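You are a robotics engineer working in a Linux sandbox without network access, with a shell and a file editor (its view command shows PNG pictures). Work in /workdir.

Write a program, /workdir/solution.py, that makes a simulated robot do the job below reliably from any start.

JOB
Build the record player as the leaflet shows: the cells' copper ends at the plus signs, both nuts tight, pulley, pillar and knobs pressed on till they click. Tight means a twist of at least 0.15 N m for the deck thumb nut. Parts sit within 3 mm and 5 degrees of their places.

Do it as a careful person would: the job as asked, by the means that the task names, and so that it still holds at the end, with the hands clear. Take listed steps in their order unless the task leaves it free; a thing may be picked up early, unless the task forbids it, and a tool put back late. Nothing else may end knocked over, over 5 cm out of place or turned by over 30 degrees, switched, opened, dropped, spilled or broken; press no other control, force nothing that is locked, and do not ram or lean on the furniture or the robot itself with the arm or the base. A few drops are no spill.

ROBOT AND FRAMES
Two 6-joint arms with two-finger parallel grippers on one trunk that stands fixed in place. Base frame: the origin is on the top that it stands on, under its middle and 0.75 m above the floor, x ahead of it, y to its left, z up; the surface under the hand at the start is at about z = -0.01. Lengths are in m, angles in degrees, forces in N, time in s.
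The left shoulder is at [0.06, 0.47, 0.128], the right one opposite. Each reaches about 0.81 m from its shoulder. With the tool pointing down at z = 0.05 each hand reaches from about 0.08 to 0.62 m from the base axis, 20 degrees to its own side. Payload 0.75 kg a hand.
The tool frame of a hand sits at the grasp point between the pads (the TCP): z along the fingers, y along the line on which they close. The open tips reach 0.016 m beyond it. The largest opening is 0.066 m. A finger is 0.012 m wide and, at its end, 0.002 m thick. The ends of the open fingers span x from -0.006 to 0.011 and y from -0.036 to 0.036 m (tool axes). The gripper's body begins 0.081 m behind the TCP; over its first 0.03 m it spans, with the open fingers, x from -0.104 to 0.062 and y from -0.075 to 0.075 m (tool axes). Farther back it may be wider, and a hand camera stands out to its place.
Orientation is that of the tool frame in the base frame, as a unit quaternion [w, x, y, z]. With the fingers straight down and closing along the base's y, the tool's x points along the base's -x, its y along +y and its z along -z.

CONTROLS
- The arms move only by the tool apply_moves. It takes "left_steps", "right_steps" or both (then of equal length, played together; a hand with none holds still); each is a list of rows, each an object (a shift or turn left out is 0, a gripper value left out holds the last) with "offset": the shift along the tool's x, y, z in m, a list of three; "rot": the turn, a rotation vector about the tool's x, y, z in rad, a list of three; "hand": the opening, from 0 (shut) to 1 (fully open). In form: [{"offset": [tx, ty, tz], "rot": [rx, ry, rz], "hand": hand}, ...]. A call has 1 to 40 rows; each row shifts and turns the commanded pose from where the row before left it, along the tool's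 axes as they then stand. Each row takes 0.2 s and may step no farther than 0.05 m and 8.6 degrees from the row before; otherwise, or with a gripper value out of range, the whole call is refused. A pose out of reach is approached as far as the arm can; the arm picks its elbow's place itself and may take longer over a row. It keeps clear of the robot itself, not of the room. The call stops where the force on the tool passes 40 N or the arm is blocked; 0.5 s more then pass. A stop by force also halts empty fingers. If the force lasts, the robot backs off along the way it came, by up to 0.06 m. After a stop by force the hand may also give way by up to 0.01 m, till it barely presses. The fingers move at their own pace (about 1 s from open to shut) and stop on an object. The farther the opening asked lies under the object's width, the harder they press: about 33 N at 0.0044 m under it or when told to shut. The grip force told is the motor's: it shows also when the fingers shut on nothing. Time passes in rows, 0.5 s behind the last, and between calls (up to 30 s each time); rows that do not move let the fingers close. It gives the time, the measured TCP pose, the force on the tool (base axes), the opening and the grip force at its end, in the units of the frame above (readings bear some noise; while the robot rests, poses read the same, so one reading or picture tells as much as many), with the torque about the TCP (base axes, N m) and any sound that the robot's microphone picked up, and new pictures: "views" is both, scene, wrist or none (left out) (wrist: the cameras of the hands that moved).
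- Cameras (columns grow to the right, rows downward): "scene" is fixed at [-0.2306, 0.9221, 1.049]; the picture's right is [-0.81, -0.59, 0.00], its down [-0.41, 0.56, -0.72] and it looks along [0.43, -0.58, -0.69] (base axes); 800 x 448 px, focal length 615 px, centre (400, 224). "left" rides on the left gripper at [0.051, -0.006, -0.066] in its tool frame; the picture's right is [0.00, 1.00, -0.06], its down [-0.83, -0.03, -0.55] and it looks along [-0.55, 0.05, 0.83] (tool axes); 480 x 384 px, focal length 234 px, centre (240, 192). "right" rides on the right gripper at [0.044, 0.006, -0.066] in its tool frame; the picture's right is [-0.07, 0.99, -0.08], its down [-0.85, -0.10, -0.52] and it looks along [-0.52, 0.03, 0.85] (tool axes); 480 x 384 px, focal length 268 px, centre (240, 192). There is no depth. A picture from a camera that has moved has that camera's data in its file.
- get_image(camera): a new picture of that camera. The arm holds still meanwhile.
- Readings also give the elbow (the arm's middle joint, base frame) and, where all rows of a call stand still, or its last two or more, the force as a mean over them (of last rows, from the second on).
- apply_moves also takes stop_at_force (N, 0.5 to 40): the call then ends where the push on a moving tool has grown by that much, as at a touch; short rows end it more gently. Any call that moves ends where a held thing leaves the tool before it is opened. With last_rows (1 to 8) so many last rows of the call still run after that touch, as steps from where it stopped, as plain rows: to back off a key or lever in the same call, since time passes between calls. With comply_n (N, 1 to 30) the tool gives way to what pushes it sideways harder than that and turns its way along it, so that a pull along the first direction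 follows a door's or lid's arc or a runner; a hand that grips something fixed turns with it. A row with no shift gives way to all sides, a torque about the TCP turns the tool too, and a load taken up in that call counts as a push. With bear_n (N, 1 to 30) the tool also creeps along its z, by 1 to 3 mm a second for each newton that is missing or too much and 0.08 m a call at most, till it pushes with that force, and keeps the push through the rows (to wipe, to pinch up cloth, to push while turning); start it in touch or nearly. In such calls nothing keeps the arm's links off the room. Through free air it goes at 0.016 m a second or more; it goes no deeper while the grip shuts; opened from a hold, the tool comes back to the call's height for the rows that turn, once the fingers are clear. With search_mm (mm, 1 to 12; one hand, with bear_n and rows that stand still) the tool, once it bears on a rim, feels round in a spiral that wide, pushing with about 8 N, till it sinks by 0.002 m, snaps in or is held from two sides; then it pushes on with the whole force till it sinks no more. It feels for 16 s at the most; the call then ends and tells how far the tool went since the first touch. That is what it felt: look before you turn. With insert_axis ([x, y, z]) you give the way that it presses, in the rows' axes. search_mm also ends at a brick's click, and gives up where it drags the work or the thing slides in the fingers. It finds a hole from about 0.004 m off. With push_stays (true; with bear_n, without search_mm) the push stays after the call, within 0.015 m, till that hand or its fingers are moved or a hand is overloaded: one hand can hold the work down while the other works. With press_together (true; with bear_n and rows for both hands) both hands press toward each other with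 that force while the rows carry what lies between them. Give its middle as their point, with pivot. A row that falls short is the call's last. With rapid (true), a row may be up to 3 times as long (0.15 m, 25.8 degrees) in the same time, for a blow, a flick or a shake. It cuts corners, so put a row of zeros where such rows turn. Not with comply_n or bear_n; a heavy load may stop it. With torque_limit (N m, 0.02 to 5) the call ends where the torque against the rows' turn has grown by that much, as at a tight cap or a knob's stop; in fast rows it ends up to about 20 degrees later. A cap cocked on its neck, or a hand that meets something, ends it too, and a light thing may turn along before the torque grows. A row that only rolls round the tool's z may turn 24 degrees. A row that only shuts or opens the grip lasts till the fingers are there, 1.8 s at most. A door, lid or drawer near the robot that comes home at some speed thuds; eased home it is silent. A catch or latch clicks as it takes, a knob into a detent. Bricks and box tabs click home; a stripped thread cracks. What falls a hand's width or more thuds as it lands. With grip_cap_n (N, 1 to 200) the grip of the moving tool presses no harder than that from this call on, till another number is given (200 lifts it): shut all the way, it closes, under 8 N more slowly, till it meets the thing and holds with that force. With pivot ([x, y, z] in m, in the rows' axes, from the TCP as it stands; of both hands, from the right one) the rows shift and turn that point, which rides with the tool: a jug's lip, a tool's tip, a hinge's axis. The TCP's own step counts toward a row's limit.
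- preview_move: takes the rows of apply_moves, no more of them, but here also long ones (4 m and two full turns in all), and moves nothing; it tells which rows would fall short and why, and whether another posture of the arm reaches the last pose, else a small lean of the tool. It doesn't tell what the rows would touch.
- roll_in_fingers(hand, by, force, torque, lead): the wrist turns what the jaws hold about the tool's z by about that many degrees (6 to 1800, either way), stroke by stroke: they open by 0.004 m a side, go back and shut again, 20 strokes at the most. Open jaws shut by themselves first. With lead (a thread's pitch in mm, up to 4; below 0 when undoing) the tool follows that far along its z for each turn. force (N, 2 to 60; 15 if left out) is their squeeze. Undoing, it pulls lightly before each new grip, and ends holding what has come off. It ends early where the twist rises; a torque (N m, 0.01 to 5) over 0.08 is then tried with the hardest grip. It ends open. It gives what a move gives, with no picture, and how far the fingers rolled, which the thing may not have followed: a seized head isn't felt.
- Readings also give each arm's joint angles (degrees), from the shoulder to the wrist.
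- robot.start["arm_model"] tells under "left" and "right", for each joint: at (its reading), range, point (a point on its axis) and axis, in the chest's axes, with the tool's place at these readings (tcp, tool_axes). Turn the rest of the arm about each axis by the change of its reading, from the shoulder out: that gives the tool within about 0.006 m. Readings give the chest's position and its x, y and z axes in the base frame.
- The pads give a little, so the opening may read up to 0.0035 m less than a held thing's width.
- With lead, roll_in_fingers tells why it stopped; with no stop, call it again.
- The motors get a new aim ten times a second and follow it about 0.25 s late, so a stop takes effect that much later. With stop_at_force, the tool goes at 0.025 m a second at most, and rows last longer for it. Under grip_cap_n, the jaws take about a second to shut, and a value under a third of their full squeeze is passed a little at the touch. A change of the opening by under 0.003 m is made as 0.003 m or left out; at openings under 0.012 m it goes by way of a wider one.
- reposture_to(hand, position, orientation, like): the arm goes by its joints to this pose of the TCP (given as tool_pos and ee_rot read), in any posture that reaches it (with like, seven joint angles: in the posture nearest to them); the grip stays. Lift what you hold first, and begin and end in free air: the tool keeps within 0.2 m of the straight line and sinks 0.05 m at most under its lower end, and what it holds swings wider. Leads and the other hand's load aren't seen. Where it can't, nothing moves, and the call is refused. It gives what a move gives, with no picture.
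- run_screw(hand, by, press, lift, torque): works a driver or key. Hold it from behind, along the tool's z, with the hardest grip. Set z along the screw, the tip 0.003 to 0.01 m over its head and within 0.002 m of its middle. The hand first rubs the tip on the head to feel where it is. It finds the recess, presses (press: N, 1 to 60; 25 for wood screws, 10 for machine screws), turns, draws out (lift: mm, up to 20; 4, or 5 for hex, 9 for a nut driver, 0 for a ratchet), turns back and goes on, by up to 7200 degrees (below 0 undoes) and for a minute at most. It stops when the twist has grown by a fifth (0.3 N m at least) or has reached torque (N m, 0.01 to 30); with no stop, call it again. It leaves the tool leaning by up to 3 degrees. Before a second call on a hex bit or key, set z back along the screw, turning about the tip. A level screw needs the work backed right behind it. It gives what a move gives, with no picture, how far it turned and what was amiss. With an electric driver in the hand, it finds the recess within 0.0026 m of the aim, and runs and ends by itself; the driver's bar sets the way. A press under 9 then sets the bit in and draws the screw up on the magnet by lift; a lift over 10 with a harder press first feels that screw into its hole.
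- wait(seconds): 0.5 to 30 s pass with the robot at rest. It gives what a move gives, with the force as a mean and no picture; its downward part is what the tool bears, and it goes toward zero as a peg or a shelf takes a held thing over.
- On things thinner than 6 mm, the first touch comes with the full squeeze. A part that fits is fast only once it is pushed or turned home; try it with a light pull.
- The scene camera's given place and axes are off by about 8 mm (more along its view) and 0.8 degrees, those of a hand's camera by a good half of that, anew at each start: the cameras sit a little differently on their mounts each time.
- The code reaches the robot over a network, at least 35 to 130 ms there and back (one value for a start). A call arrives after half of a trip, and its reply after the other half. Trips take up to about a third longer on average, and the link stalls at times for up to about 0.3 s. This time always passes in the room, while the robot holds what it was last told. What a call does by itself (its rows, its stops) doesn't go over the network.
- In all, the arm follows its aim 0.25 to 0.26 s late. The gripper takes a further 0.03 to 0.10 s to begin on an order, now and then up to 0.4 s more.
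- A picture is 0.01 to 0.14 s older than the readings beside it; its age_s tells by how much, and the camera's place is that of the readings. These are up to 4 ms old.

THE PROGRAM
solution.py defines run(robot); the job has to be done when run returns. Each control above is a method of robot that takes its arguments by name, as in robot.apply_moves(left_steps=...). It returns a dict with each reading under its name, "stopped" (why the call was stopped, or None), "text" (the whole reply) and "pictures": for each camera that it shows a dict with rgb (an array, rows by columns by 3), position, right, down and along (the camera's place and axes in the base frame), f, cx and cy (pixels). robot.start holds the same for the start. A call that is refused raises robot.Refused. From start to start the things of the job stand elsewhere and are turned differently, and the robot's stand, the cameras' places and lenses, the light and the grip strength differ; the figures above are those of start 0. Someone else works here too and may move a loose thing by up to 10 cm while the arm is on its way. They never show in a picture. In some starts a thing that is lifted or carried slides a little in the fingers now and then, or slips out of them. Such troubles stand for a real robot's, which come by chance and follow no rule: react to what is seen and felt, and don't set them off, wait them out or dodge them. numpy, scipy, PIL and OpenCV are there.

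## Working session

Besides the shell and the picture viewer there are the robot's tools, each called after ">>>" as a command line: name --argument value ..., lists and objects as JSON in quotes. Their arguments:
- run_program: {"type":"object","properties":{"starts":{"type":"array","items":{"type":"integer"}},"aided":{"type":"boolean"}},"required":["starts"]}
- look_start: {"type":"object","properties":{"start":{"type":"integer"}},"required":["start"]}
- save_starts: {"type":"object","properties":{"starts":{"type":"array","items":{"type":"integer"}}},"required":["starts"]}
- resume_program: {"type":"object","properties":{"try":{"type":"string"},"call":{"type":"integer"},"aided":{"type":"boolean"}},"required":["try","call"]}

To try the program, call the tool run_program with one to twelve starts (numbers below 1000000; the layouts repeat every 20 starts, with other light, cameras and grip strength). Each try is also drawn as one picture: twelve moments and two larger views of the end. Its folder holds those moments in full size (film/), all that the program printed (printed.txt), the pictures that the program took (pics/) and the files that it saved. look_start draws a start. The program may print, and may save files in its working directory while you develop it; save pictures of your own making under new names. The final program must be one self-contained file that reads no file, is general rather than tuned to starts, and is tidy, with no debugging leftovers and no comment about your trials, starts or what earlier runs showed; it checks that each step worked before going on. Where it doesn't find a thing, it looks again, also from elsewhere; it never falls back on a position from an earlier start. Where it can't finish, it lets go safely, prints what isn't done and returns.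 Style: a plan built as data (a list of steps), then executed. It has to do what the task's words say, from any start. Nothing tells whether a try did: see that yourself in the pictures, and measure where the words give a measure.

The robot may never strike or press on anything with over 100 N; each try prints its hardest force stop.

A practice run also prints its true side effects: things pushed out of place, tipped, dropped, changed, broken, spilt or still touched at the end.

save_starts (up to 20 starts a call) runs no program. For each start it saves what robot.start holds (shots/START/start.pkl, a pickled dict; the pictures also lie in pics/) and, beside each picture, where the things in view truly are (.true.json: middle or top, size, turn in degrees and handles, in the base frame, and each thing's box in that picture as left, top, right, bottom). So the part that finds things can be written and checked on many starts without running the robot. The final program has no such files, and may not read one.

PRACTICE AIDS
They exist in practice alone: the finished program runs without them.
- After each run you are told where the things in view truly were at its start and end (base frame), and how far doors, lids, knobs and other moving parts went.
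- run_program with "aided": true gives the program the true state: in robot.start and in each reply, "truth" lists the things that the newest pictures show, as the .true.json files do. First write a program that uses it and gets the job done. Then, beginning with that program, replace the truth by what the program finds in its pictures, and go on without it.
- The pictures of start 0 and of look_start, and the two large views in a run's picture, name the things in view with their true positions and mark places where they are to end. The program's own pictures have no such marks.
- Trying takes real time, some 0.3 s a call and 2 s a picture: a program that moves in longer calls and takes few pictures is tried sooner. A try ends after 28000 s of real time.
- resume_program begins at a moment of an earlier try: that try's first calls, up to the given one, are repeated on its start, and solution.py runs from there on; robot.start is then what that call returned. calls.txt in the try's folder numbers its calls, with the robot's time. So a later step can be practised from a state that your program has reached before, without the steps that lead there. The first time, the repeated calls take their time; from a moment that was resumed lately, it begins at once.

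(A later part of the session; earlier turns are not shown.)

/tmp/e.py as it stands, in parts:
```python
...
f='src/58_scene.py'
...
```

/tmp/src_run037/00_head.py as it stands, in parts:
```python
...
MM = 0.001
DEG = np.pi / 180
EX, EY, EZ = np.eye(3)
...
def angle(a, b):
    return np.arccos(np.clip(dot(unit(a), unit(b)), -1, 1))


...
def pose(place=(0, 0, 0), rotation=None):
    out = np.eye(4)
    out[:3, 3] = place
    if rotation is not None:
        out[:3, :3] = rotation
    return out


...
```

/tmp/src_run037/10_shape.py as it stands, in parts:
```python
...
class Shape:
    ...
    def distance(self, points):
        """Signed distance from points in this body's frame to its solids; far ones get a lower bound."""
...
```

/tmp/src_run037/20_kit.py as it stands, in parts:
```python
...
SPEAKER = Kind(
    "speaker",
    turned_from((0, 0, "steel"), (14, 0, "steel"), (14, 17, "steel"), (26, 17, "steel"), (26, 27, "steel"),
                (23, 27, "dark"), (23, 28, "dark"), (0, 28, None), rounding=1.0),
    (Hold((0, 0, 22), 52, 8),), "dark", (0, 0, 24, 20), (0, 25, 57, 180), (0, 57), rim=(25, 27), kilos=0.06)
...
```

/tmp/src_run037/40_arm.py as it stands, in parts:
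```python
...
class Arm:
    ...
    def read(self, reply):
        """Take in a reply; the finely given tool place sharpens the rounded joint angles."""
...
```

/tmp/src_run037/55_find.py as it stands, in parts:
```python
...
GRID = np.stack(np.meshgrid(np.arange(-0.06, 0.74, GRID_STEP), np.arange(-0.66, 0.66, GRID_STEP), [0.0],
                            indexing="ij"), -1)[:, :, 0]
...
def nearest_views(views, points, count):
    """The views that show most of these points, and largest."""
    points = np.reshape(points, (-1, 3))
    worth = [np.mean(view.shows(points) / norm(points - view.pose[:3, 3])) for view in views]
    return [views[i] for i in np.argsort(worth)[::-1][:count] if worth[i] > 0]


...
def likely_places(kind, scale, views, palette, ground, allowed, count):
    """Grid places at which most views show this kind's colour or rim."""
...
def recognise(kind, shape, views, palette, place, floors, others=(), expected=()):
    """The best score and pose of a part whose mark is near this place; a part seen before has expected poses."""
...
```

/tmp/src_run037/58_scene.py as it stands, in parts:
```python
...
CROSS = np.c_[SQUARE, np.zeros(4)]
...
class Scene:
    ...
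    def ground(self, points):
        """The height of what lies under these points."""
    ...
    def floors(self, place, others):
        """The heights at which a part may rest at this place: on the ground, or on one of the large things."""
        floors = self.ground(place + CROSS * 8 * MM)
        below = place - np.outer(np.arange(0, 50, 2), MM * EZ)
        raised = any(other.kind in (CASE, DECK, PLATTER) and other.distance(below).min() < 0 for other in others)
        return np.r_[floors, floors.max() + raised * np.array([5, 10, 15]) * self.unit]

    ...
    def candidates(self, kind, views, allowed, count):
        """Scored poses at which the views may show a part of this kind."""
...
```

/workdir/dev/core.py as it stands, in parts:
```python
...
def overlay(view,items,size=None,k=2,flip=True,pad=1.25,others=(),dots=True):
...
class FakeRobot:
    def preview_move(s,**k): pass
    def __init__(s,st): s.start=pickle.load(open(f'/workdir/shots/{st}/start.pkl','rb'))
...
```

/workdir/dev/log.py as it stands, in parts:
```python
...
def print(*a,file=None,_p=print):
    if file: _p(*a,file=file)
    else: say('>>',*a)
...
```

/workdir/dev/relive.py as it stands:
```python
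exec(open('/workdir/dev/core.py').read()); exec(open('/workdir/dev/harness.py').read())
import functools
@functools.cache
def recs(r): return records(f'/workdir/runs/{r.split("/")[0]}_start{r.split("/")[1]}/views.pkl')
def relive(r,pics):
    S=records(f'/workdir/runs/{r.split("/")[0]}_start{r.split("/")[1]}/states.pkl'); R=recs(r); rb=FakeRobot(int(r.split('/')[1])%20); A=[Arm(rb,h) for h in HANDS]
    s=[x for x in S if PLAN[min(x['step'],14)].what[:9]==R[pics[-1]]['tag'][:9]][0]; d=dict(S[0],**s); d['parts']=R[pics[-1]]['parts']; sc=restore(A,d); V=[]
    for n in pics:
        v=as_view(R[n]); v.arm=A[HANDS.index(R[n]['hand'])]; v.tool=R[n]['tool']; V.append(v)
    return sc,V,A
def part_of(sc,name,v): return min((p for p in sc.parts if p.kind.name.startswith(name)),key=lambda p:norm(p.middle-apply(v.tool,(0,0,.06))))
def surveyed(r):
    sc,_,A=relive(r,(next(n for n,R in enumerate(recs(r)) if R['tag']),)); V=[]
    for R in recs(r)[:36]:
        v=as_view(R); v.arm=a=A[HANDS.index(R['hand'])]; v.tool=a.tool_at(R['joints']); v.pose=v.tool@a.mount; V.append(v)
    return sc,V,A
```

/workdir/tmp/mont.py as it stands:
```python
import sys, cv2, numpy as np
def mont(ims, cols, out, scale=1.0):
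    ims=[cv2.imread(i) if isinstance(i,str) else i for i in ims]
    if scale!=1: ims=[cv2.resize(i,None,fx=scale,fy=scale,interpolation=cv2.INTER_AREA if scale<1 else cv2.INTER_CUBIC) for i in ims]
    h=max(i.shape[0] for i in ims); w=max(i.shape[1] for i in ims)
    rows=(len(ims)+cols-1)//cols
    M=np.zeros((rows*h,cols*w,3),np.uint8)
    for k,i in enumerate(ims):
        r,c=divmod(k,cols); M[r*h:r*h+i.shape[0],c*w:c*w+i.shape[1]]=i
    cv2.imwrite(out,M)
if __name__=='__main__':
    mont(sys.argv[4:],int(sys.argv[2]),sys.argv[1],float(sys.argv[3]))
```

>>> run_program --starts '[110,111,112,113,114,115,116,117,118,119]' --aided false

```text
start 110: the program ran to its end; ended at 1850 s after 1141 calls; force stops 0; side effects: none; picture: runs/037_start110/film.png
truly, at the start (base frame, m): record player case middle [0.422, 0.003, 0.036], turned -86.0 degrees; turntable motor middle [0.253, -0.208, 0.031], turned -86.0 degrees; small loudspeaker middle [0.33, -0.472, 0.007], turned -42.0 degrees; baby cell middle [0.268, 0.138, 0.018], turned 115.0 degrees; baby cell middle [0.152, 0.048, 0.006], turned 127.0 degrees; deck plate middle [0.351, 0.292, 0.03], turned -174.0 degrees; idler wheel middle [0.34, -0.255, 0.01], turned -86.0 degrees; turntable platter middle [0.461, -0.261, 0.017], turned -34.0 degrees; tone arm middle [0.292, -0.022, 0.014], turned -176.0 degrees; counterweight middle [0.212, 0.016, 0.014], turned -157.0 degrees; deck thumb nut middle [0.374, -0.399, 0.011], turned -139.0 degrees; deck thumb nut middle [0.506, -0.411, 0.011], turned -81.0 degrees; motor pulley middle [0.33, -0.192, 0.011], turned -86.0 degrees; tone arm pillar middle [0.346, -0.324, 0.028], turned 161.0 degrees; push-on control cap middle [0.194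, -0.315, 0.004], turned 95.0 degrees; push-on control cap middle [0.438, -0.385, 0.013], turned -20.0 degrees
truly, at the end (base frame, m): record player case middle [0.42, 0.004, 0.036], turned -84.0 degrees; deck plate middle [0.42, 0.005, 0.067], turned -84.0 degrees; turntable platter middle [0.421, 0.04, 0.072], turned -27.0 degrees; deck thumb nut middle [0.351, -0.123, 0.061], turned -168.0 degrees; deck thumb nut middle [0.488, 0.131, 0.061], turned 89.0 degrees; tone arm pillar middle [0.484, -0.096, 0.066], turned 168.0 degrees; push-on control cap middle [0.345, -0.038, 0.066], turned -100.0 degrees; push-on control cap middle [0.348, -0.077, 0.066], turned -125.0 degrees

start 111: the program ran to its end; ended at 1979 s after 1258 calls; force stops 0; side effects: none; picture: runs/037_start111/film.png
truly, at the start (base frame, m): record player case middle [0.41, 0.043, 0.034], turned -96.0 degrees; turntable motor middle [0.2, -0.139, 0.029], turned -98.0 degrees; small loudspeaker middle [0.125, -0.217, 0.006], turned -109.0 degrees; baby cell middle [0.147, 0.124, 0.004], turned 138.0 degrees; baby cell middle [0.148, 0.075, 0.004], turned 61.0 degrees; deck plate middle [0.396, 0.318, 0.028], turned 172.0 degrees; idler wheel middle [0.267, -0.225, 0.008], turned -104.0 degrees; turntable platter middle [0.398, -0.208, 0.016], turned -75.0 degrees; tone arm middle [0.278, 0.033, 0.012], turned 172.0 degrees; counterweight middle [0.291, 0.149, 0.012], turned 17.0 degrees; deck thumb nut middle [0.315, -0.397, -0.002], turned -51.0 degrees; deck thumb nut middle [0.455, -0.362, 0.009], turned 113.0 degrees; motor pulley middle [0.279, -0.14, 0.009], turned -98.0 degrees; tone arm pillar middle [0.293, -0.263, 0.023], turned 153.0 degrees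; push-on control cap middle [0.15, -0.353, 0.011], turned 36.0 degrees; push-on control cap middle [0.273, -0.338, 0.011], turned 100.0 degrees
truly, at the end (base frame, m): record player case middle [0.407, 0.043, 0.034], turned -95.0 degrees; deck plate middle [0.407, 0.043, 0.065], turned -95.0 degrees; idler wheel middle [0.468, 0.001, 0.063], turned -148.0 degrees; turntable platter middle [0.415, 0.077, 0.07], turned -129.0 degrees; tone arm middle [0.412, -0.063, 0.078], turned -96.0 degrees; counterweight middle [0.473, -0.07, 0.077], turned -96.0 degrees; deck thumb nut middle [0.497, 0.155, 0.059], turned 147.0 degrees; deck thumb nut middle [0.317, -0.069, 0.059], turned -12.0 degrees; motor pulley middle [0.467, -0.022, 0.063], turned -132.0 degrees; tone arm pillar middle [0.451, -0.067, 0.064], turned 138.0 degrees; push-on control cap middle [0.322, -0.024, 0.064], turned -58.0 degrees; push-on control cap middle [0.326, 0.015, 0.064], turned -170.0 degrees

start 112: the program ran to its end; ended at 1819 s after 1229 calls; force stops 0; side effects: none; picture: runs/037_start112/film.png
truly, at the start (base frame, m): record player case middle [0.416, 0.002, 0.037], turned -92.0 degrees; turntable motor middle [0.232, -0.179, 0.032], turned -92.0 degrees; small loudspeaker middle [0.196, -0.301, 0.02], turned -113.0 degrees; baby cell middle [0.166, 0.143, 0.008], turned -85.0 degrees; baby cell middle [0.201, 0.028, 0.019], turned 22.0 degrees; deck plate middle [0.378, 0.287, 0.031], turned -177.0 degrees; idler wheel middle [0.31, -0.234, 0.012], turned -92.0 degrees; turntable platter middle [0.455, -0.248, 0.019], turned -93.0 degrees; tone arm middle [0.291, -0.007, 0.016], turned 178.0 degrees; counterweight middle [0.146, 0.065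, 0.004], turned -36.0 degrees; deck thumb nut middle [0.377, -0.381, 0.013], turned -67.0 degrees; deck thumb nut middle [0.425, -0.433, 0.002], turned -91.0 degrees; motor pulley middle [0.307, -0.173, 0.013], turned -92.0 degrees; tone arm pillar middle [0.282, -0.291, 0.026], turned -160.0 degrees; push-on control cap middle [0.263, -0.418, 0.006], turned -18.0 degrees; push-on control cap middle [0.331, -0.417, 0.003], turned 65.0 degrees
truly, at the end (base frame, m): record player case middle [0.415, 0.003, 0.037], turned -92.0 degrees; deck plate middle [0.414, 0.004, 0.066], turned -92.0 degrees; idler wheel middle [0.474, -0.034, 0.065], turned -24.0 degrees; turntable platter middle [0.42, 0.037, 0.072], turned -35.0 degrees; tone arm middle [0.424, -0.098, 0.079], turned -92.0 degrees; counterweight middle [0.484, -0.1, 0.078], turned -92.0 degrees; deck thumb nut middle [0.334, -0.109, 0.061], turned -162.0 degrees; deck thumb nut middle [0.495, 0.115, 0.061], turned -103.0 degrees; motor pulley middle [0.474, -0.057, 0.065], turned -66.0 degrees; push-on control cap middle [0.336, -0.065, 0.066], turned 103.0 degrees; push-on control cap middle [0.338, -0.028, 0.066], turned 113.0 degrees

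start 113: the program ran to its end; ended at 1940 s after 1202 calls; force stops 0; side effects: none; picture: runs/037_start113/film.png
truly, at the start (base frame, m): record player case middle [0.407, -0.019, 0.042], turned -79.0 degrees; turntable motor middle [0.264, -0.248, 0.037], turned -79.0 degrees; small loudspeaker middle [0.285, -0.497, 0.013], turned 77.0 degrees; baby cell middle [0.242, 0.027, 0.024], turned -152.0 degrees; baby cell middle [0.232, -0.038, 0.024], turned 101.0 degrees; deck plate middle [0.28, 0.251, 0.036], turned -165.0 degrees; idler wheel middle [0.481, -0.37, 0.016], turned 132.0 degrees; turntable platter middle [0.483, -0.263, 0.024], turned 167.0 degrees; tone arm middle [0.147, 0.033, 0.014], turned 41.0 degrees; counterweight middle [0.128, -0.089, 0.008], turned 119.0 degrees; deck thumb nut middle [0.464, -0.431, 0.017], turned 64.0 degrees; deck thumb nut middle [0.595, -0.381, 0.017], turned 169.0 degrees; motor pulley middle [0.339, -0.223, 0.017], turned -79.0 degrees; tone arm pillar middle [0.392, -0.334, 0.031], turned 83.0 degrees; push-on control cap middle [0.276, -0.385, 0.019], turned 27.0 degrees; push-on control cap middle [0.447, -0.396, 0.019], turned -67.0 degrees
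truly, at the end (base frame, m): record player case middle [0.406, -0.018, 0.042], turned -79.0 degrees; turntable motor middle [0.482, -0.064, 0.047], turned -87.0 degrees; deck plate middle [0.405, -0.017, 0.073], turned -79.0 degrees; idler wheel middle [0.476, -0.041, 0.071], turned -177.0 degrees; turntable platter middle [0.403, 0.017, 0.079], turned -161.0 degrees; tone arm middle [0.441, -0.118, 0.086], turned -79.0 degrees; counterweight middle [0.502, -0.107, 0.086], turned 101.0 degrees; deck thumb nut middle [0.351, -0.152, 0.067], turned -36.0 degrees; motor pulley middle [0.482, -0.064, 0.071], turned -133.0 degrees; tone arm pillar middle [0.479, -0.111, 0.072], turned 104.0 degrees; push-on control cap middle [0.335, -0.068, 0.072], turned 109.0 degrees; push-on control cap middle [0.343, -0.106, 0.072], turned 14.0 degrees

start 114: the program ran to its end; ended at 2181 s after 1314 calls; force stops 0; side effects: none; picture: runs/037_start114/film.png
truly, at the start (base frame, m): record player case middle [0.327, 0.038, 0.036], turned -104.0 degrees; turntable motor middle [0.098, -0.107, 0.032], turned -104.0 degrees; small loudspeaker middle [0.088, -0.19, 0.019], turned 40.0 degrees; baby cell middle [0.047, 0.19, 0.006], turned 63.0 degrees; baby cell middle [0.16, 0.096, 0.018], turned 76.0 degrees; deck plate middle [0.36, 0.309, 0.03], turned 176.0 degrees; idler wheel middle [0.166, -0.181, 0.01], turned -104.0 degrees; turntable platter middle [0.271, -0.211, 0.018], turned -14.0 degrees; tone arm middle [0.196, 0.056, 0.014], turned 166.0 degrees; counterweight middle [0.121, 0.005, 0.014], turned -104.0 degrees; deck thumb nut middle [0.171, -0.289, 0.011], turned 32.0 degrees; deck thumb nut middle [0.294, -0.348, 0.011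], turned 21.0 degrees; motor pulley middle [0.177, -0.117, 0.011], turned -104.0 degrees; tone arm pillar middle [0.154, -0.223, 0.025], turned -78.0 degrees; push-on control cap middle [0.035, -0.207, 0.013], turned -23.0 degrees; push-on control cap middle [0.2, -0.381, 0.001], turned 103.0 degrees
truly, at the end (base frame, m): record player case middle [0.327, 0.038, 0.036], turned -104.0 degrees; turntable motor middle [0.376, -0.038, 0.041], turned -147.0 degrees; deck plate middle [0.327, 0.037, 0.068], turned -104.0 degrees; idler wheel middle [0.382, -0.015, 0.066], turned -88.0 degrees; turntable platter middle [0.341, 0.07, 0.073], turned 52.0 degrees; tone arm middle [0.316, -0.07, 0.08], turned -105.0 degrees; counterweight middle [0.377, -0.086, 0.08], turned -105.0 degrees; deck thumb nut middle [0.219, -0.06, 0.062], turned -151.0 degrees; deck thumb nut middle [0.434, 0.136, 0.062], turned -177.0 degrees; motor pulley middle [0.376, -0.038, 0.066], turned 62.0 degrees; tone arm pillar middle [0.355, -0.08, 0.067], turned -113.0 degrees; push-on control cap middle [0.242, 0.021, 0.067], turned -59.0 degrees; push-on control cap middle [0.233, -0.018, 0.067], turned 139.0 degrees

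start 115: the program ran to its end; ended at 1911 s after 1183 calls; force stops 0; side effects: none; picture: runs/037_start115/film.png
truly, at the start (base frame, m): record player case middle [0.435, -0.011, 0.035], turned -91.0 degrees; turntable motor middle [0.236, -0.192, 0.03], turned -89.0 degrees; small loudspeaker middle [0.228, -0.298, 0.017], turned 103.0 degrees; baby cell middle [0.299, 0.059, 0.016], turned 93.0 degrees; baby cell middle [0.243, 0.023, 0.016], turned 91.0 degrees; deck plate middle [0.372, 0.3, 0.028], turned -179.0 degrees; idler wheel middle [0.322, -0.246, 0.008], turned -89.0 degrees; turntable platter middle [0.465, -0.264, 0.016], turned -126.0 degrees; tone arm middle [0.144, 0.041, 0.004], turned -139.0 degrees; counterweight middle [0.23, -0.076, 0.012], turned -89.0 degrees; deck thumb nut middle [0.363, -0.379, 0.009], turned 169.0 degrees; deck thumb nut middle [0.445, -0.371, 0.009], turned -40.0 degrees; motor pulley middle [0.316, -0.181, 0.009], turned -89.0 degrees; tone arm pillar middle [0.345, -0.289, 0.014], turned 64.0 degrees; push-on control cap middle [0.158, -0.372, -0.001], turned 79.0 degrees; push-on control cap middle [0.337, -0.442, 0.002], turned 15.0 degrees
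truly, at the end (base frame, m): record player case middle [0.433, -0.012, 0.035], turned -90.0 degrees; deck plate middle [0.433, -0.011, 0.066], turned -90.0 degrees; idler wheel middle [0.499, -0.049, 0.064], turned -29.0 degrees; turntable platter middle [0.438, 0.024, 0.072], turned -77.0 degrees; tone arm middle [0.447, -0.119, 0.079], turned -91.0 degrees; counterweight middle [0.51, -0.12, 0.079], turned -91.0 degrees; deck thumb nut middle [0.351, -0.133, 0.06], turned 6.0 degrees; deck thumb nut middle [0.516, 0.11, 0.06], turned 34.0 degrees; motor pulley middle [0.499, -0.073, 0.065], turned -62.0 degrees; tone arm pillar middle [0.488, -0.12, 0.066], turned -74.0 degrees; push-on control cap middle [0.353, -0.047, 0.066], turned -172.0 degrees; push-on control cap middle [0.353, -0.087, 0.066], turned 122.0 degrees

start 116: the program ran to its end; ended at 2081 s after 1250 calls; force stops 0; side effects: none; picture: runs/037_start116/film.png
truly, at the start (base frame, m): record player case middle [0.402, 0.003, 0.037], turned -105.0 degrees; turntable motor middle [0.181, -0.135, 0.032], turned -100.0 degrees; small loudspeaker middle [0.066, -0.267, 0.008], turned 169.0 degrees; baby cell middle [0.253, 0.202, 0.019], turned 165.0 degrees; baby cell middle [0.12, 0.113, 0.007], turned -41.0 degrees; deck plate middle [0.382, 0.325, 0.03], turned 165.0 degrees; idler wheel middle [0.254, -0.202, 0.011], turned -100.0 degrees; turntable platter middle [0.363, -0.221, 0.018], turned -13.0 degrees; tone arm middle [0.264, 0.035, 0.015], turned 170.0 degrees; counterweight middle [0.186, 0.075, 0.015], turned 161.0 degrees; deck thumb nut middle [0.339, -0.381, 0.012], turned 111.0 degrees; deck thumb nut middle [0.374, -0.354, 0.012], turned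 119.0 degrees; motor pulley middle [0.26, -0.138, 0.012], turned -100.0 degrees; tone arm pillar middle [0.264, -0.263, 0.019], turned -10.0 degrees; push-on control cap middle [0.178, -0.376, 0.002], turned 140.0 degrees; push-on control cap middle [0.428, -0.423, 0.002], turned 25.0 degrees
truly, at the end (base frame, m): record player case middle [0.402, 0.002, 0.037], turned -105.0 degrees; deck plate middle [0.401, 0.004, 0.068], turned -105.0 degrees; idler wheel middle [0.453, -0.049, 0.066], turned -133.0 degrees; turntable platter middle [0.415, 0.035, 0.073], turned -41.0 degrees; tone arm middle [0.387, -0.102, 0.08], turned -106.0 degrees; counterweight middle [0.447, -0.119, 0.08], turned 74.0 degrees; deck thumb nut middle [0.511, 0.097, 0.062], turned -80.0 degrees; deck thumb nut middle [0.293, -0.092, 0.062], turned -44.0 degrees; motor pulley middle [0.448, -0.073, 0.066], turned -102.0 degrees; tone arm pillar middle [0.425, -0.113, 0.067], turned -34.0 degrees; push-on control cap middle [0.316, -0.01, 0.067], turned -145.0 degrees; push-on control cap middle [0.306, -0.048, 0.067], turned 78.0 degrees

start 117: the program ran to its end; ended at 1832 s after 1184 calls; force stops 0; side effects: none; picture: runs/037_start117/film.png
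truly, at the start (base frame, m): record player case middle [0.417, -0.015, 0.039], turned -84.0 degrees; turntable motor middle [0.255, -0.23, 0.034], turned -84.0 degrees; small loudspeaker middle [0.329, -0.41, 0.022], turned 97.0 degrees; baby cell middle [0.178, 0.06, 0.021], turned -171.0 degrees; baby cell middle [0.17, -0.052, 0.016], turned 179.0 degrees; deck plate middle [0.334, 0.262, 0.033], turned -174.0 degrees; idler wheel middle [0.344, -0.275, 0.013], turned -84.0 degrees; turntable platter middle [0.472, -0.244, 0.02], turned 9.0 degrees; tone arm middle [0.289, -0.044, 0.017], turned -174.0 degrees; counterweight middle [0.127, -0.006, 0.005], turned 67.0 degrees; deck thumb nut middle [0.404, -0.424, 0.014], turned 104.0 degrees; deck thumb nut middle [0.45, -0.426, 0.014], turned -155.0 degrees; motor pulley middle [0.332, -0.212, 0.014], turned -84.0 degrees; tone arm pillar middle [0.324, -0.343, 0.028], turned -127.0 degrees; push-on control cap middle [0.17, -0.345, 0.004], turned -48.0 degrees; push-on control cap middle [0.555, -0.376, 0.016], turned -10.0 degrees
truly, at the end (base frame, m): record player case middle [0.416, -0.014, 0.039], turned -83.0 degrees; turntable motor middle [0.487, -0.067, 0.044], turned -96.0 degrees; deck plate middle [0.416, -0.014, 0.07], turned -83.0 degrees; idler wheel middle [0.485, -0.042, 0.068], turned -6.0 degrees; turntable platter middle [0.417, 0.021, 0.075], turned 37.0 degrees; tone arm middle [0.443, -0.117, 0.082], turned -83.0 degrees; counterweight middle [0.505, -0.11, 0.082], turned -83.0 degrees; deck thumb nut middle [0.35, -0.143, 0.064], turned -74.0 degrees; deck thumb nut middle [0.481, 0.114, 0.064], turned -161.0 degrees; motor pulley middle [0.487, -0.067, 0.068], turned -63.0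 degrees; tone arm pillar middle [0.483, -0.112, 0.069], turned -68.0 degrees; push-on control cap middle [0.343, -0.058, 0.069], turned -31.0 degrees; push-on control cap middle [0.347, -0.097, 0.069], turned 28.0 degrees

start 118: the program ran to its end; ended at 729 s after 315 calls; force stops 0; side effects: none; picture: runs/037_start118/film.png
truly, at the start (base frame, m): record player case middle [0.461, -0.015, 0.038], turned 103.0 degrees; turntable motor middle [0.279, -0.212, 0.033], turned -84.0 degrees; small loudspeaker middle [0.294, -0.457, 0.013], turned -11.0 degrees; baby cell middle [0.256, 0.132, 0.019], turned -91.0 degrees; baby cell middle [0.188, -0.004, 0.014], turned 14.0 degrees; deck plate middle [0.358, 0.284, 0.031], turned -174.0 degrees; idler wheel middle [0.387, -0.224, 0.012], turned 67.0 degrees; turntable platter middle [0.507, -0.253, 0.019], turned 26.0 degrees; tone arm middle [0.313, -0.024, 0.016], turned -174.0 degrees; counterweight middle [0.179, 0.126, 0.004], turned 175.0 degrees; deck thumb nut middle [0.421, -0.358, 0.013], turned -26.0 degrees; deck thumb nut middle [0.51, -0.374, 0.013], turned 22.0 degrees; motor pulley middle [0.356, -0.193, 0.013], turned -84.0 degrees; tone arm pillar middle [0.369, -0.3, 0.026], turned 152.0 degrees; push-on control cap middle [0.217, -0.372, 0.003], turned 136.0 degrees; push-on control cap middle [0.473, -0.432, 0.005], turned -54.0 degrees
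truly, at the end (base frame, m): record player case middle [0.461, -0.015, 0.038], turned 103.0 degrees; turntable motor middle [0.279, -0.212, 0.033], turned -84.0 degrees; small loudspeaker middle [0.294, -0.457, 0.013], turned -11.0 degrees; baby cell middle [0.256, 0.132, 0.019], turned -91.0 degrees; baby cell middle [0.188, -0.004, 0.014], turned 14.0 degrees; deck plate middle [0.358, 0.284, 0.031], turned -174.0 degrees; idler wheel middle [0.387, -0.224, 0.012], turned 67.0 degrees; turntable platter middle [0.507, -0.253, 0.019], turned 26.0 degrees; tone arm middle [0.313, -0.024, 0.016], turned -174.0 degrees; counterweight middle [0.179, 0.126, 0.004], turned 175.0 degrees; deck thumb nut middle [0.421, -0.358, 0.013], turned -26.0 degrees; deck thumb nut middle [0.51, -0.374, 0.013], turned 22.0 degrees; motor pulley middle [0.356, -0.193, 0.013], turned -84.0 degrees; tone arm pillar middle [0.369, -0.3, 0.026], turned 152.0 degrees; push-on control cap middle [0.217, -0.372, 0.003], turned 136.0 degrees; push-on control cap middle [0.473, -0.432, 0.005], turned -54.0 degrees

start 119: the program ran to its end; ended at 2287 s after 1376 calls; force stops 0; side effects: none; picture: runs/037_start119/film.png
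truly, at the start (base frame, m): record player case middle [0.437, 0.02, 0.037], turned -96.0 degrees; turntable motor middle [0.245, -0.171, 0.032], turned -88.0 degrees; small loudspeaker middle [0.176, -0.363, 0.008], turned -62.0 degrees; baby cell middle [0.156, 0.102, 0.007], turned 103.0 degrees; baby cell middle [0.202, 0.031, 0.018], turned -91.0 degrees; deck plate middle [0.362, 0.317, 0.03], turned -178.0 degrees; idler wheel middle [0.499, -0.356, 0.011], turned -124.0 degrees; turntable platter middle [0.473, -0.226, 0.018], turned 74.0 degrees; tone arm middle [0.293, 0.013, 0.015], turned -178.0 degrees; counterweight middle [0.293, 0.144, 0.015], turned 82.0 degrees; deck thumb nut middle [0.36, -0.373, 0.012], turned 36.0 degrees; deck thumb nut middle [0.532, -0.363, 0.012], turned 38.0 degrees; motor pulley middle [0.324, -0.158, 0.012], turned -88.0 degrees; tone arm pillar middle [0.345, -0.263, 0.018], turned 83.0 degrees; push-on control cap middle [0.302, -0.427, 0.002], turned 146.0 degrees; push-on control cap middle [0.501, -0.404, 0.002], turned 144.0 degrees
truly, at the end (base frame, m): record player case middle [0.434, 0.023, 0.037], turned -95.0 degrees; deck plate middle [0.435, 0.024, 0.068], turned -95.0 degrees; idler wheel middle [0.496, -0.019, 0.066], turned 112.0 degrees; turntable platter middle [0.443, 0.058, 0.073], turned 64.0 degrees; tone arm middle [0.44, -0.084, 0.081], turned -96.0 degrees; counterweight middle [0.502, -0.09, 0.08], turned -95.0 degrees; deck thumb nut middle [0.343, -0.09, 0.062], turned -59.0 degrees; deck thumb nut middle [0.526, 0.136, 0.062], turned -104.0 degrees; motor pulley middle [0.494, -0.043, 0.066], turned -133.0 degrees; tone arm pillar middle [0.479, -0.087, 0.067], turned -53.0 degrees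; push-on control cap middle [0.353, -0.005, 0.067], turned 142.0 degrees; push-on control cap middle [0.349, -0.044, 0.067], turned -112.0 degrees
```

```bash
cd /workdir; python3 dev/brief.py 037 | cut -c1-420; grep -v '^      ' runs/037_start118/out.txt | cut -c1-170 | head -60
```

```text
[110] 5:T.08,T.30,T.34 | 6:T.05,T.09,T.05,T.26,T.28 | 9:knob 0.37 mv0 t90#132,put,pickl37 | 13:END 1141 t 1850.4 cpu 257
[111] 5:T.06,T.05,T.28,T.25 | 6:T.08,T.05,T.08,T.26,T.26 | 7:pill 0.37 mv1 t0#122,p5 | 14:put | 13:END 1258 t 1978.5 cpu 251
[112] 5:T.04,T.04,T.26,T.27 | 6:T.04,T.06,T.06,T.04,T.27,T.27 | 10:pickr38 | 13:END 1229 t 1818.6 cpu 226
[113] 0:!the speaker is not where it was,FAIL speaker 0.00#42,seek True [-38.7 -51.4 -1.0]#46 | 5:T.04,T.05,T.04,T.31 | 6:T.02,T.02,T.04,T.02,T.26 | 13:tone 0.36 mv2 t0#169 | 13:END 1202 t 1940.1 cpu 221
[114] 1:the held thing left the tool,!stopped in row 7 (right hand): the held thing left the tool; the comma,FAIL motor 0.11#49,seek True [-20.8 -16.7 -0.0]#53,pickr0,the held thing left the tool,!stopped in row 5 (right hand): the held thing left the tool; the comma,seek True [-7.0 -5.1 0.4]#62,pickr0,the held thing left the tool,!stopped in row 8 (right hand): the held thing left the tool; the comma,moto 0.41 mv18 
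[115] 5:T.04,T.09,T.35,T.28 | 6:T.06,T.05,T.05,T.26,T.27 | 7:pickr41 | 10:pickr45 | 13:FAIL tone 0.00#158,seek arm True [-72.0 -1.6 -1.4]#162,put | 13:END 1183 t 1910.7 cpu 271
[116] 5:p4,T.05,T.26,T.26 | 6:T.05,T.07,T.08,T.22,T.29 | 7:pill 0.38 mv1 t78#124,put,pickr45 | 8:p4,noclick | 9:put | 13:END 1250 t 2080.7 cpu 265
[117] 0:!the speaker is not where it was,FAIL speaker 0.06#42,seek True [-59.4 36.5 -1.3]#46 | 3:cell 0.74 mv3 t109#72 | 5:T.03,T.05,T.26,T.30 | 6:T.05,T.05,T.06,T.28 | 7:!the pillar is not where it was,pill 0.36 mv0 t0#138 | 8:noclick | 13:END 1184 t 1831.8 cpu 214
[118] 0:!no speaker was found. Not done: speaker in its ring; motor in its ring,END 315 t 728.7 cpu 137
[119] 5:T.04,T.03,T.05,T.31,T.27 | 6:T.09,T.10,T.10,T.29,T.26 | 7:pill 0.46 mv1 t82#122,put,pickr45 | 13:FAIL tone 0.00#168,seek arm True [-17.2 -97.8 -0.1]#172,the held thing left the tool,!stopped in row 9 (right hand): the held thing left the tool; the comma,FAIL tone 0.07#179,seek arm True [-25.7 -34.0 -52.7]#183,pickr8 | 14:put | 13:END 1376 t 2286.8 cpu 332
   TEXT every row is in reach
STEP 0 speaker in its ring call 90 t 158.7 real 0
>> Gave up: no speaker was found. Not done: speaker in its ring; motor in its ring; first cell, copper end at the plus sign; second cell, copper end at the plus sign; dec
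END 315 t 728.7 cpu 137
```

View /workdir/runs/037_start110/film.png

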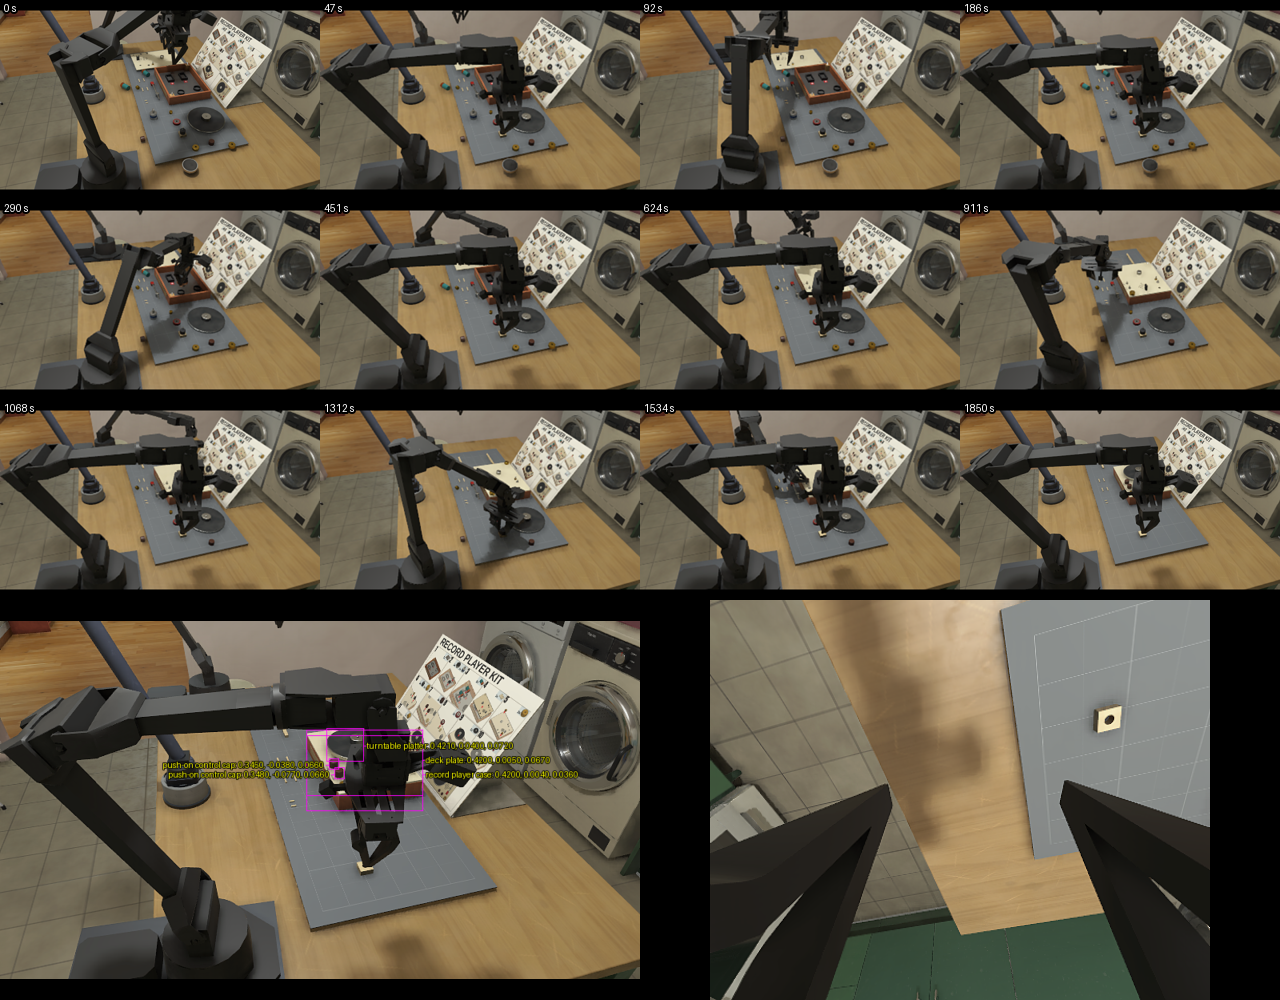

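```bash
cd /workdir && sed -n 1,184p src/55_find.py; sed -n 198,225p src/55_find.py
```

```text
# ---------------------------------------------------------------------------
# Finding things in pictures
# ---------------------------------------------------------------------------

GRID_STEP = 3 * MM
GRID = np.stack(np.meshgrid(np.arange(-0.06, 0.74, GRID_STEP), np.arange(-0.66, 0.66, GRID_STEP), [0.0],
                            indexing="ij"), -1)[:, :, 0]


def peaks(score, apart, count):
    """The grid places of the highest local maxima."""
    top = (score == ndimage.maximum_filter(score, 2 * int(apart / GRID_STEP) + 1)) & (score > 0)
    return [tuple(cell) for cell in np.argwhere(top)[np.argsort(-score[top])[:count]]]


def level_edges(views, height):
    """Edges on which the views agree at this height, as vectors of twice their direction."""
    total, count = 0.0, 0.5
    for view in views:
        pixels = view.project(GRID + np.multiply.outer(height, EZ))
        shown = cv2.erode(lookup(view.free, pixels), np.ones((3, 3))) * (norm(GRID - view.pose[:3, 3]) < 0.5)
        plan = sample(cv2.GaussianBlur(view.rgb, (0, 0), 1.2), pixels).astype(np.float32) @ OPPONENT.T
        doubled = ((cv2.Sobel(plan, -1, 0, 1) + 1j * cv2.Sobel(plan, -1, 1, 0)) ** 2).sum(-1)
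        total, count = total + shown * doubled / (abs(doubled) + 40 ** 2), count + shown
    return ndimage.gaussian_filter(total / count, 1.0)


def rectangles(views, height, half, scales, count):
    """Likely level rectangles of this size: the pose of their middle, and their scale."""
    spectrum = np.fft.fft2(level_edges(views, height))
    options = list(itertools.product(scales, np.arange(0, np.pi, 6 / max(half))))
    corners = np.array([complex(i * half[0], j * half[1]) for i, j in SQUARE]) * MM / GRID_STEP
    sides = np.roll(corners, -1) - corners
    border = corners + np.linspace(0, 1, 200)[:, None] * sides
    best, choice = np.zeros(spectrum.shape), np.zeros(spectrum.shape, int)
    for index, (scale, yaw) in enumerate(options):
        cells, template = np.rint(border * scale * np.exp(1j * yaw)), np.zeros_like(spectrum)
        np.add.at(template, (cells.real.astype(int), cells.imag.astype(int)),
                  np.broadcast_to(-(sides * np.exp(1j * yaw)) ** 2 / abs(sides), cells.shape))
        score = np.fft.ifft2(spectrum * np.fft.fft2(template).conj()).real
        best, choice = np.maximum(best, score), np.where(score > best, index, choice)
    return [(pose(GRID[cell] + height * EZ, turn(options[choice[cell]][1] * EZ)), options[choice[cell]][0])
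            for cell in peaks(best, 0.03, count)]


def circles(views, height, radius):
    """For each grid place, how well the views show a level circle round it."""
    reach = np.arange(-int(radius / GRID_STEP) - 2, int(radius / GRID_STEP) + 3)
    offset = reach[:, None] + 1j * reach
    band = np.exp(-(abs(offset) - radius / GRID_STEP) ** 2)
    return ndimage.correlate(level_edges(views, height), band * np.exp(2j * np.angle(offset)) / band.sum()).real


def nearest_views(views, points, count):
    """The views that show most of these points, and largest."""
    points = np.reshape(points, (-1, 3))
    worth = [np.mean(view.shows(points) / norm(points - view.pose[:3, 3])) for view in views]
    return [views[i] for i in np.argsort(worth)[::-1][:count] if worth[i] > 0]


class Palette:
    """Tells how surely a pixel shows a paint rather than the usual colours of the workplace."""

    LOW, STEP, SIZE = np.array([-1.1, -1.7, -2.2]), np.array([0.06, 0.06, 0.15]), (46, 46, 24)

    def __init__(self, views, board_points, table_points):
        def colours(view, points):
            return lookup(view.rgb, view.project(points[view.shows(points)]))

        self.grey = {arm: np.median(np.vstack([colours(view, board_points) for view in views if view.arm is arm]), 0)
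                     for arm in {view.arm for view in views}}
        seen = np.concatenate([self.bins(colours(view, table_points), view.arm) for view in views])
        counts = np.bincount(seen, minlength=np.prod(self.SIZE)).reshape(self.SIZE)
        usual = ndimage.gaussian_filter(counts / len(seen), 0.7)
        centres = self.LOW + self.STEP * np.indices(self.SIZE).reshape(3, -1).T
        self.odds = np.array([np.exp(-0.5 * norm((centres - mean) / spread) ** 2) for mean, spread in PAINTS.values()])
        self.odds /= self.odds.sum(1, keepdims=True)
        self.odds = (self.odds / (self.odds + 2 * usual.ravel() + 2e-5)).astype(np.float32)

    def bins(self, rgb, arm):
        tint = np.log(rgb / self.grey[arm] + 0.06) @ np.array([[1, -1, 0], [0, -1, 1], [1 / 3] * 3]).T
        index = np.rint((tint - self.LOW) / self.STEP).astype(int)
        return np.ravel_multi_index(tuple(np.moveaxis(index, -1, 0)), self.SIZE, mode="clip").astype(np.uint16)

    @lru_cache(40)
    def binned(self, view):
        return self.bins(cv2.GaussianBlur(view.rgb, (0, 0), 0.7), view.arm)

    def sureness(self, view, pixels, paint):
        return self.odds[paint, lookup(self.binned(view), pixels)]


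def likely_places(kind, scale, views, palette, ground, allowed, count):
    """Grid places at which most views show this kind's colour or rim."""
    size, paint = kind.mark[3] * MM / GRID_STEP, list(PAINTS).index(kind.paint)
    points = GRID + (ground + min(kind.mark[3], 13) * MM)[..., None] * EZ
    total, weight = 0.0, 3.0
    for view in views:
        pixels = view.project(points)
        shown = lookup(view.free, pixels)
        sure = palette.sureness(view, pixels, paint) * shown
        worth = shown * np.maximum(1 / norm(points - view.pose[:3, 3]) ** 2 - 4, 0)
        total += worth * (cv2.GaussianBlur(sure, (0, 0), 0.55 * size) - cv2.GaussianBlur(sure, (0, 0), 1.4 * size))
        weight += worth
    score = total / weight
    if kind.rim:
        score += 0.4 * circles(views, ground + kind.rim[1] * scale * MM, kind.rim[0] * scale * MM)
    return [points[cell] for cell in peaks(score * allowed - 0.02, 1.2 * kind.mark[3] * MM, count)]


def likeness(shape, views, palette, where, shifts=np.zeros((1, 3)), others=()):
    """For each shift of the pose, how well the edges and how well the colours agree with the views (0 to 1)."""
    edges, edge_count, colours, colour_count = np.zeros(len(shifts)), 5.0, np.zeros(len(shifts)), 2.0
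    middle = apply(where, shape.middle)
    for view in views:
        moves = np.float32(view.project(middle + shifts) - view.project(middle))[:, None]
        _, points, normals, weight = visible_outline(view, shape, where, others)
        found = lookup(view.edge_field(), np.float32(view.project(apply(where, points))) + moves)
        edges, edge_count = edges + (found * (normals @ (1, -1j)) ** 2).real @ weight, edge_count + weight.sum()
        eye = apply(inverse(where), view.pose[:3, 3])
        facing = dot(unit(eye - shape.skin[:, :3]), shape.skin[:, 3:6])
        index = unhidden(view, shape, where, shape.skin[:, :3], (facing > 0.3) & (shape.skin[:, 6] != STEEL), others)
        pixels = np.float32(view.project(apply(where, shape.skin[index, :3]))) + moves
        colours += palette.sureness(view, pixels, shape.skin[index, 6].astype(int)) @ facing[index]
        colour_count += facing[index].sum()
    return edges / edge_count, colours / colour_count


def stances(kind):
    """The rotations to try for a loose part, and for each whether it lies flat."""
    for axis, tilt in [(1, tilt) for tilt in kind.tilts] + [(0, nod) for nod in kind.nods]:
        count = 1 + int(17 * abs(np.sin(tilt * DEG))) if kind.is_round else 7 + int(norm(kind.mark[:2]))
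        for rotation in about(2, np.arange(count) * 2 * np.pi / count) @ about(axis, tilt * DEG):
            yield rotation, tilt % 90 == 0


def resting(shape, rotation, place):
    """The pose at which a shape so turned has its origin over the place and its lowest point level with it."""
    return pose(place - (shape.edges[:, :3] @ rotation[2]).min() * EZ, rotation)


def recognise(kind, shape, views, palette, place, floors, others=(), expected=()):
    """The best score and pose of a part whose mark is near this place; a part seen before has expected poses."""
    span = int(np.clip(kind.mark[3] / 3, 4, 12))
    steps = np.arange(-span, span + 1) * 1.8 * MM
    guesses = {True: [], False: []}
    for rotation, flat in stances(kind):
        lifts = np.unique(floors) if flat else np.arange(min(floors), max(floors) + 2 * MM, 3 * MM)
        shifts = np.array(list(itertools.product(steps, steps, lifts - lifts[0])))
        where = resting(shape, rotation, np.r_[(place - rotation @ kind.mark[:3] * shape.unit)[:2], lifts[0]])
        edges, colours = likeness(shape, views[:4], palette, where, shifts, others)
        score = edges + 0.4 * colours
        guesses[flat].append((score.max(), shifted(where, shifts[score.argmax()])))
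    found = []
    for options, count, shift, spin, worth in ((guesses[True], 3, (3, 3, 1), (0.3, 0.3, 6), 1.0),
                                               (guesses[True] + guesses[False], 3, 3, 8, 0.85)):
        for where in [*expected, *(guess[1] for guess in sorted(options, key=lambda guess: -guess[0])[:count])]:
            trust = trusting(where, np.multiply(shift, MM), np.radians(spin))
            fit = fit_shape(shape, views, where, trust, (4, 3, 2.5, 2, 1.5), others, 0.6 * MM)
            found.append((worth * rating(kind, shape, views, palette, fit, others, bool(expected)), fit.pose))
    return max(found, key=lambda option: option[0])


def spill(kind, shape, view, palette, where):
    """How much of the part's colour shows just outside its outline."""
    hull = cv2.convexHull(view.project(apply(where, shape.edges[:, :3])).astype(np.float32))[:, 0]
    out = about(2, np.arange(24) * np.pi / 12)[:, :2, 0]
    margin = 1 + 1.2 * MM * view.focal / norm(where[:3, 3] - view.pose[:3, 3])
    return palette.sureness(view, hull[(hull @ out.T).argmax(0)] + margin * out, list(PAINTS).index(kind.paint)).mean()


def rating(kind, shape, views, palette, fit, others, seen_before):
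    colours = likeness(shape, views, palette, fit.pose, others=others)[1][0]
    beyond = np.mean([spill(kind, shape, view, palette, fit.pose) for view in views])
    least = 0.4 if kind is MOTOR else 0.45 * colours     # the motor's narrow band turns black in the shade
    colours = max(colours - (0.4 if kind.paint == "dark" else 1) * beyond, least * seen_before)
    shown = np.any([view.shows(apply(fit.pose, shape.edges[:, :3])) for view in views], 0).mean()
    return fit.support * shown * np.sqrt(colours)


def upside_down(shape, where):
    return where @ turned(np.eye(4), about(0, np.pi), shape.middle * EZ)



STEEL = list(PAINTS).index("steel")


@dataclass(eq=False)
class Thing:
    kind: Kind
    shape: Shape
    pose: np.ndarray

    @property
    def middle(self):
        return apply(self.pose, self.shape.middle)

    @property
    def corners(self):
        """Those of a box round the thing, with a small margin."""
        half = np.ptp(self.shape.edges[:, :3], axis=0) / 2 + 4 * MM
        return apply(self.pose, self.shape.middle + half * list(itertools.product((1, -1), repeat=3)))

    def distance(self, points):
        return self.shape.distance(apply(inverse(self.pose), points))

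    def hides(self, points, eye):
        return self.shape.hides(apply(inverse(self.pose), points), apply(inverse(self.pose), eye))
```

```bash
cd /workdir && cat > /tmp/t5.py <<'EOF'
exec(open('/workdir/dev/relive.py').read())
sc,V,A=surveyed('037/118')
for p in sc.parts: print(p.kind.name,p.middle*1000,round(angle(p.pose[:3,2],EZ)/DEG))
P=np.array([.294,-.457,.013])
near=nearest_views(V,P+CROSS*.02,5)
T=[overlay(v,[(sc.shapes[SPEAKER],pose(P-.014*EZ))],250,pad=2,dots=False) for v in near]
points = GRID + (sc.ground(GRID)[..., None] + 10 * MM) * EZ
allowed=np.ones(GRID.shape[:2],bool)
for thing in sc.fixtures+sc.parts[:2]: allowed&=thing.distance(points)>0
print('table',sc.table,'fixtures',[f.distance(P[None]) for f in sc.fixtures])
print(np.array(likely_places(SPEAKER,sc.unit/MM,V,sc.palette,sc.ground(GRID),allowed,9))*1000)
for s,w in sc.candidates(SPEAKER,V,allowed,9): print('%.2f'%s,w[:3,3]*1000,round(angle(w[:3,2],EZ)/DEG))
s,w=recognise(SPEAKER,sc.shapes[SPEAKER],near,sc.palette,P,sc.floors(P,[]),[]); print(s,w[:3,3]*1000,angle(w[:3,2],EZ)/DEG)
T+=[overlay(v,[(sc.shapes[SPEAKER],w)],250,pad=2) for v in near]
R=recs('037/110'); T+=[cv2.resize(R[n]['rgb'][::-1,::-1,::-1],(250,250)) for n in range(-5,0)]
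mont(T,5,'/workdir/tmp/a.png')
EOF
python3 /tmp/t5.py
```

```text
case [459.62 -12.39  43.18] 0
deck [356.05 285.53  33.  ] 0
idler [ 386.79 -221.45   13.  ] 0
nut [ 510.77 -370.59   13.15] 0
cell [254.66 133.86  19.83] 90
nut [ 421.46 -355.37   13.18] 0
cell [186.99  -2.25  14.34] 72
motor [ 278.47 -209.41   32.73] 0
counterweight [178.14 127.2    4.77] 90
pulley [ 355.66 -190.55   13.69] 0
knob [ 474.15 -428.82    6.67] 90
platter [ 508.32 -249.81   20.04] 0
knob [ 217.88 -370.03    2.62] 0
tone arm [312.46 -22.51  16.81] 0
pillar's stand [ 375.86 -322.55   15.13] 0
pillar [ 368.92 -296.73   26.54] 0
table -0.0037061642736592754 fixtures [array([0.02]), array([0.1]), array([0.12])]
[[ 105.   -375.      9.29]
 [ 369.   -297.     21.11]
 [ 504.   -306.     21.11]
 [ 492.   -204.     21.11]
 [ 129.    372.      9.29]
 [ 423.    -87.     31.56]
 [ 492.    -72.     31.56]
 [ 318.   -426.     21.11]
 [  15.   -375.      9.29]]Traceback (most recent call last):
  File "/tmp/t5.py", line 12, in <module>
    for s,w in sc.candidates(SPEAKER,V,allowed,9): print('%.2f'%s,w[:3,3]*1000,round(angle(w[:3,2],EZ)/DEG))
               ~~~~~~~~~~~~~^^^^^^^^^^^^^^^^^^^^^
  File "/workdir/src/58_scene.py", line 123, in candidates
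    views[0].arm.keep_link()
    ~~~~~~~~~~~~~~~~~~~~~~^^
  File "/workdir/src/40_arm.py", line 132, in keep_link
    self.call("preview_move", **{self.name + "_steps": [{}]})
    ~~~~~~~~~^^^^^^^^^^^^^^^^^^^^^^^^^^^^^^^^^^^^^^^^^^^^^^^^
  File "/workdir/src/40_arm.py", line 124, in call
    heard = " ".join(line for line in reply["text"].splitlines() if line.startswith("heard"))
                                      ~~~~~^^^^^^^^
TypeError: 'NoneType' object is not subscriptable
```

View /workdir/tmp/a.png

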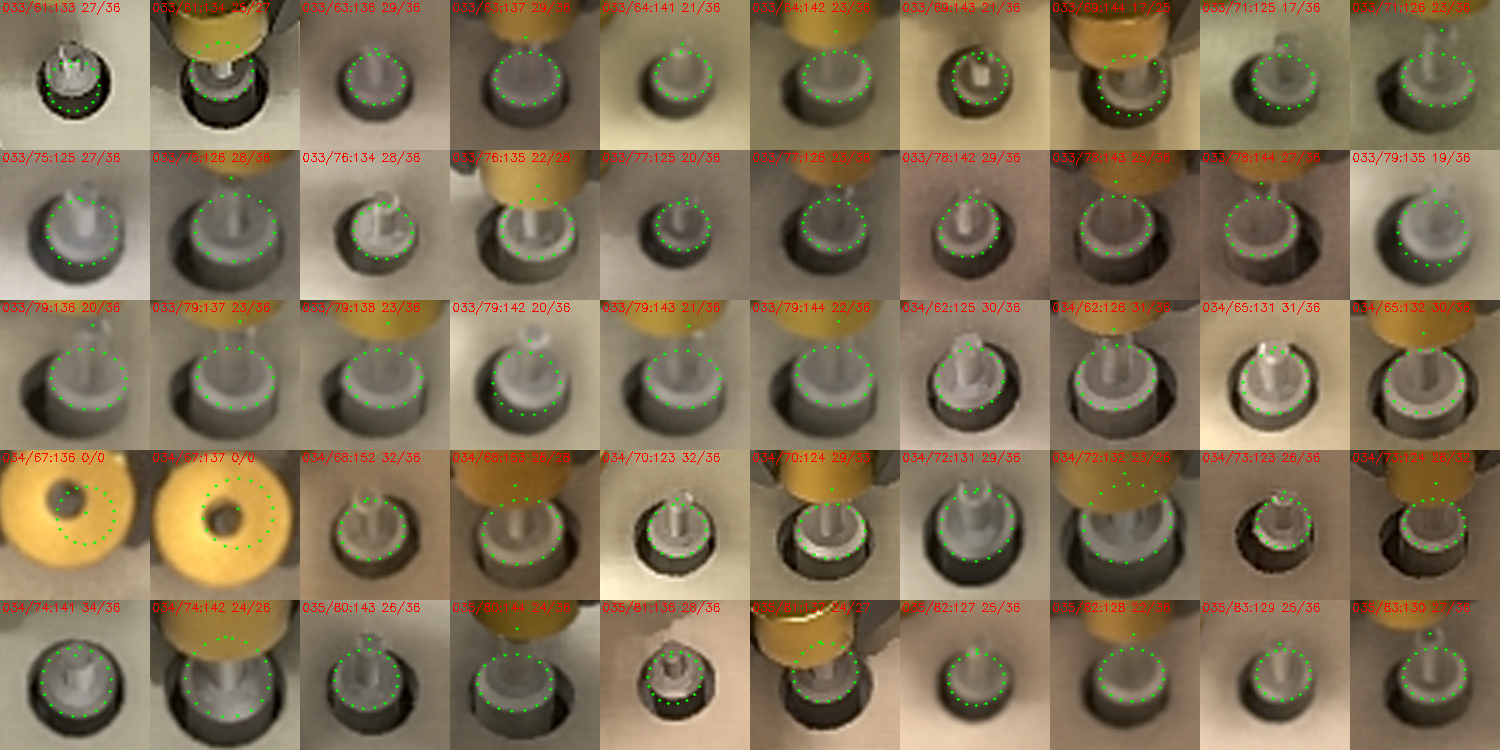

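```bash
cd /workdir && sed -i 's/def preview_move(s,\*\*k): pass/def preview_move(s,**k): return dict(text="")/' dev/core.py && python3 /tmp/t5.py | tail -11
```

```text
 [ 318.   -426.     21.11]
 [  15.   -375.      9.29]]
0.16 [ 108.44 -372.42    0.98] 26
0.09 [ 507.85 -302.83    6.97] 0
0.15 [ 499.   -214.64   22.83] 52
0.16 [133.55 396.96   9.91] 69
0.14 [415.29 -88.39  22.26] 25
0.15 [483.29 -67.06  18.21] 0
0.14 [ 300.1  -411.03   21.45] 61
0.18 [  17.84 -384.74    1.27] 18
0.3199102128454156 [ 292.84 -444.42    7.64] 57.582637166579474
```

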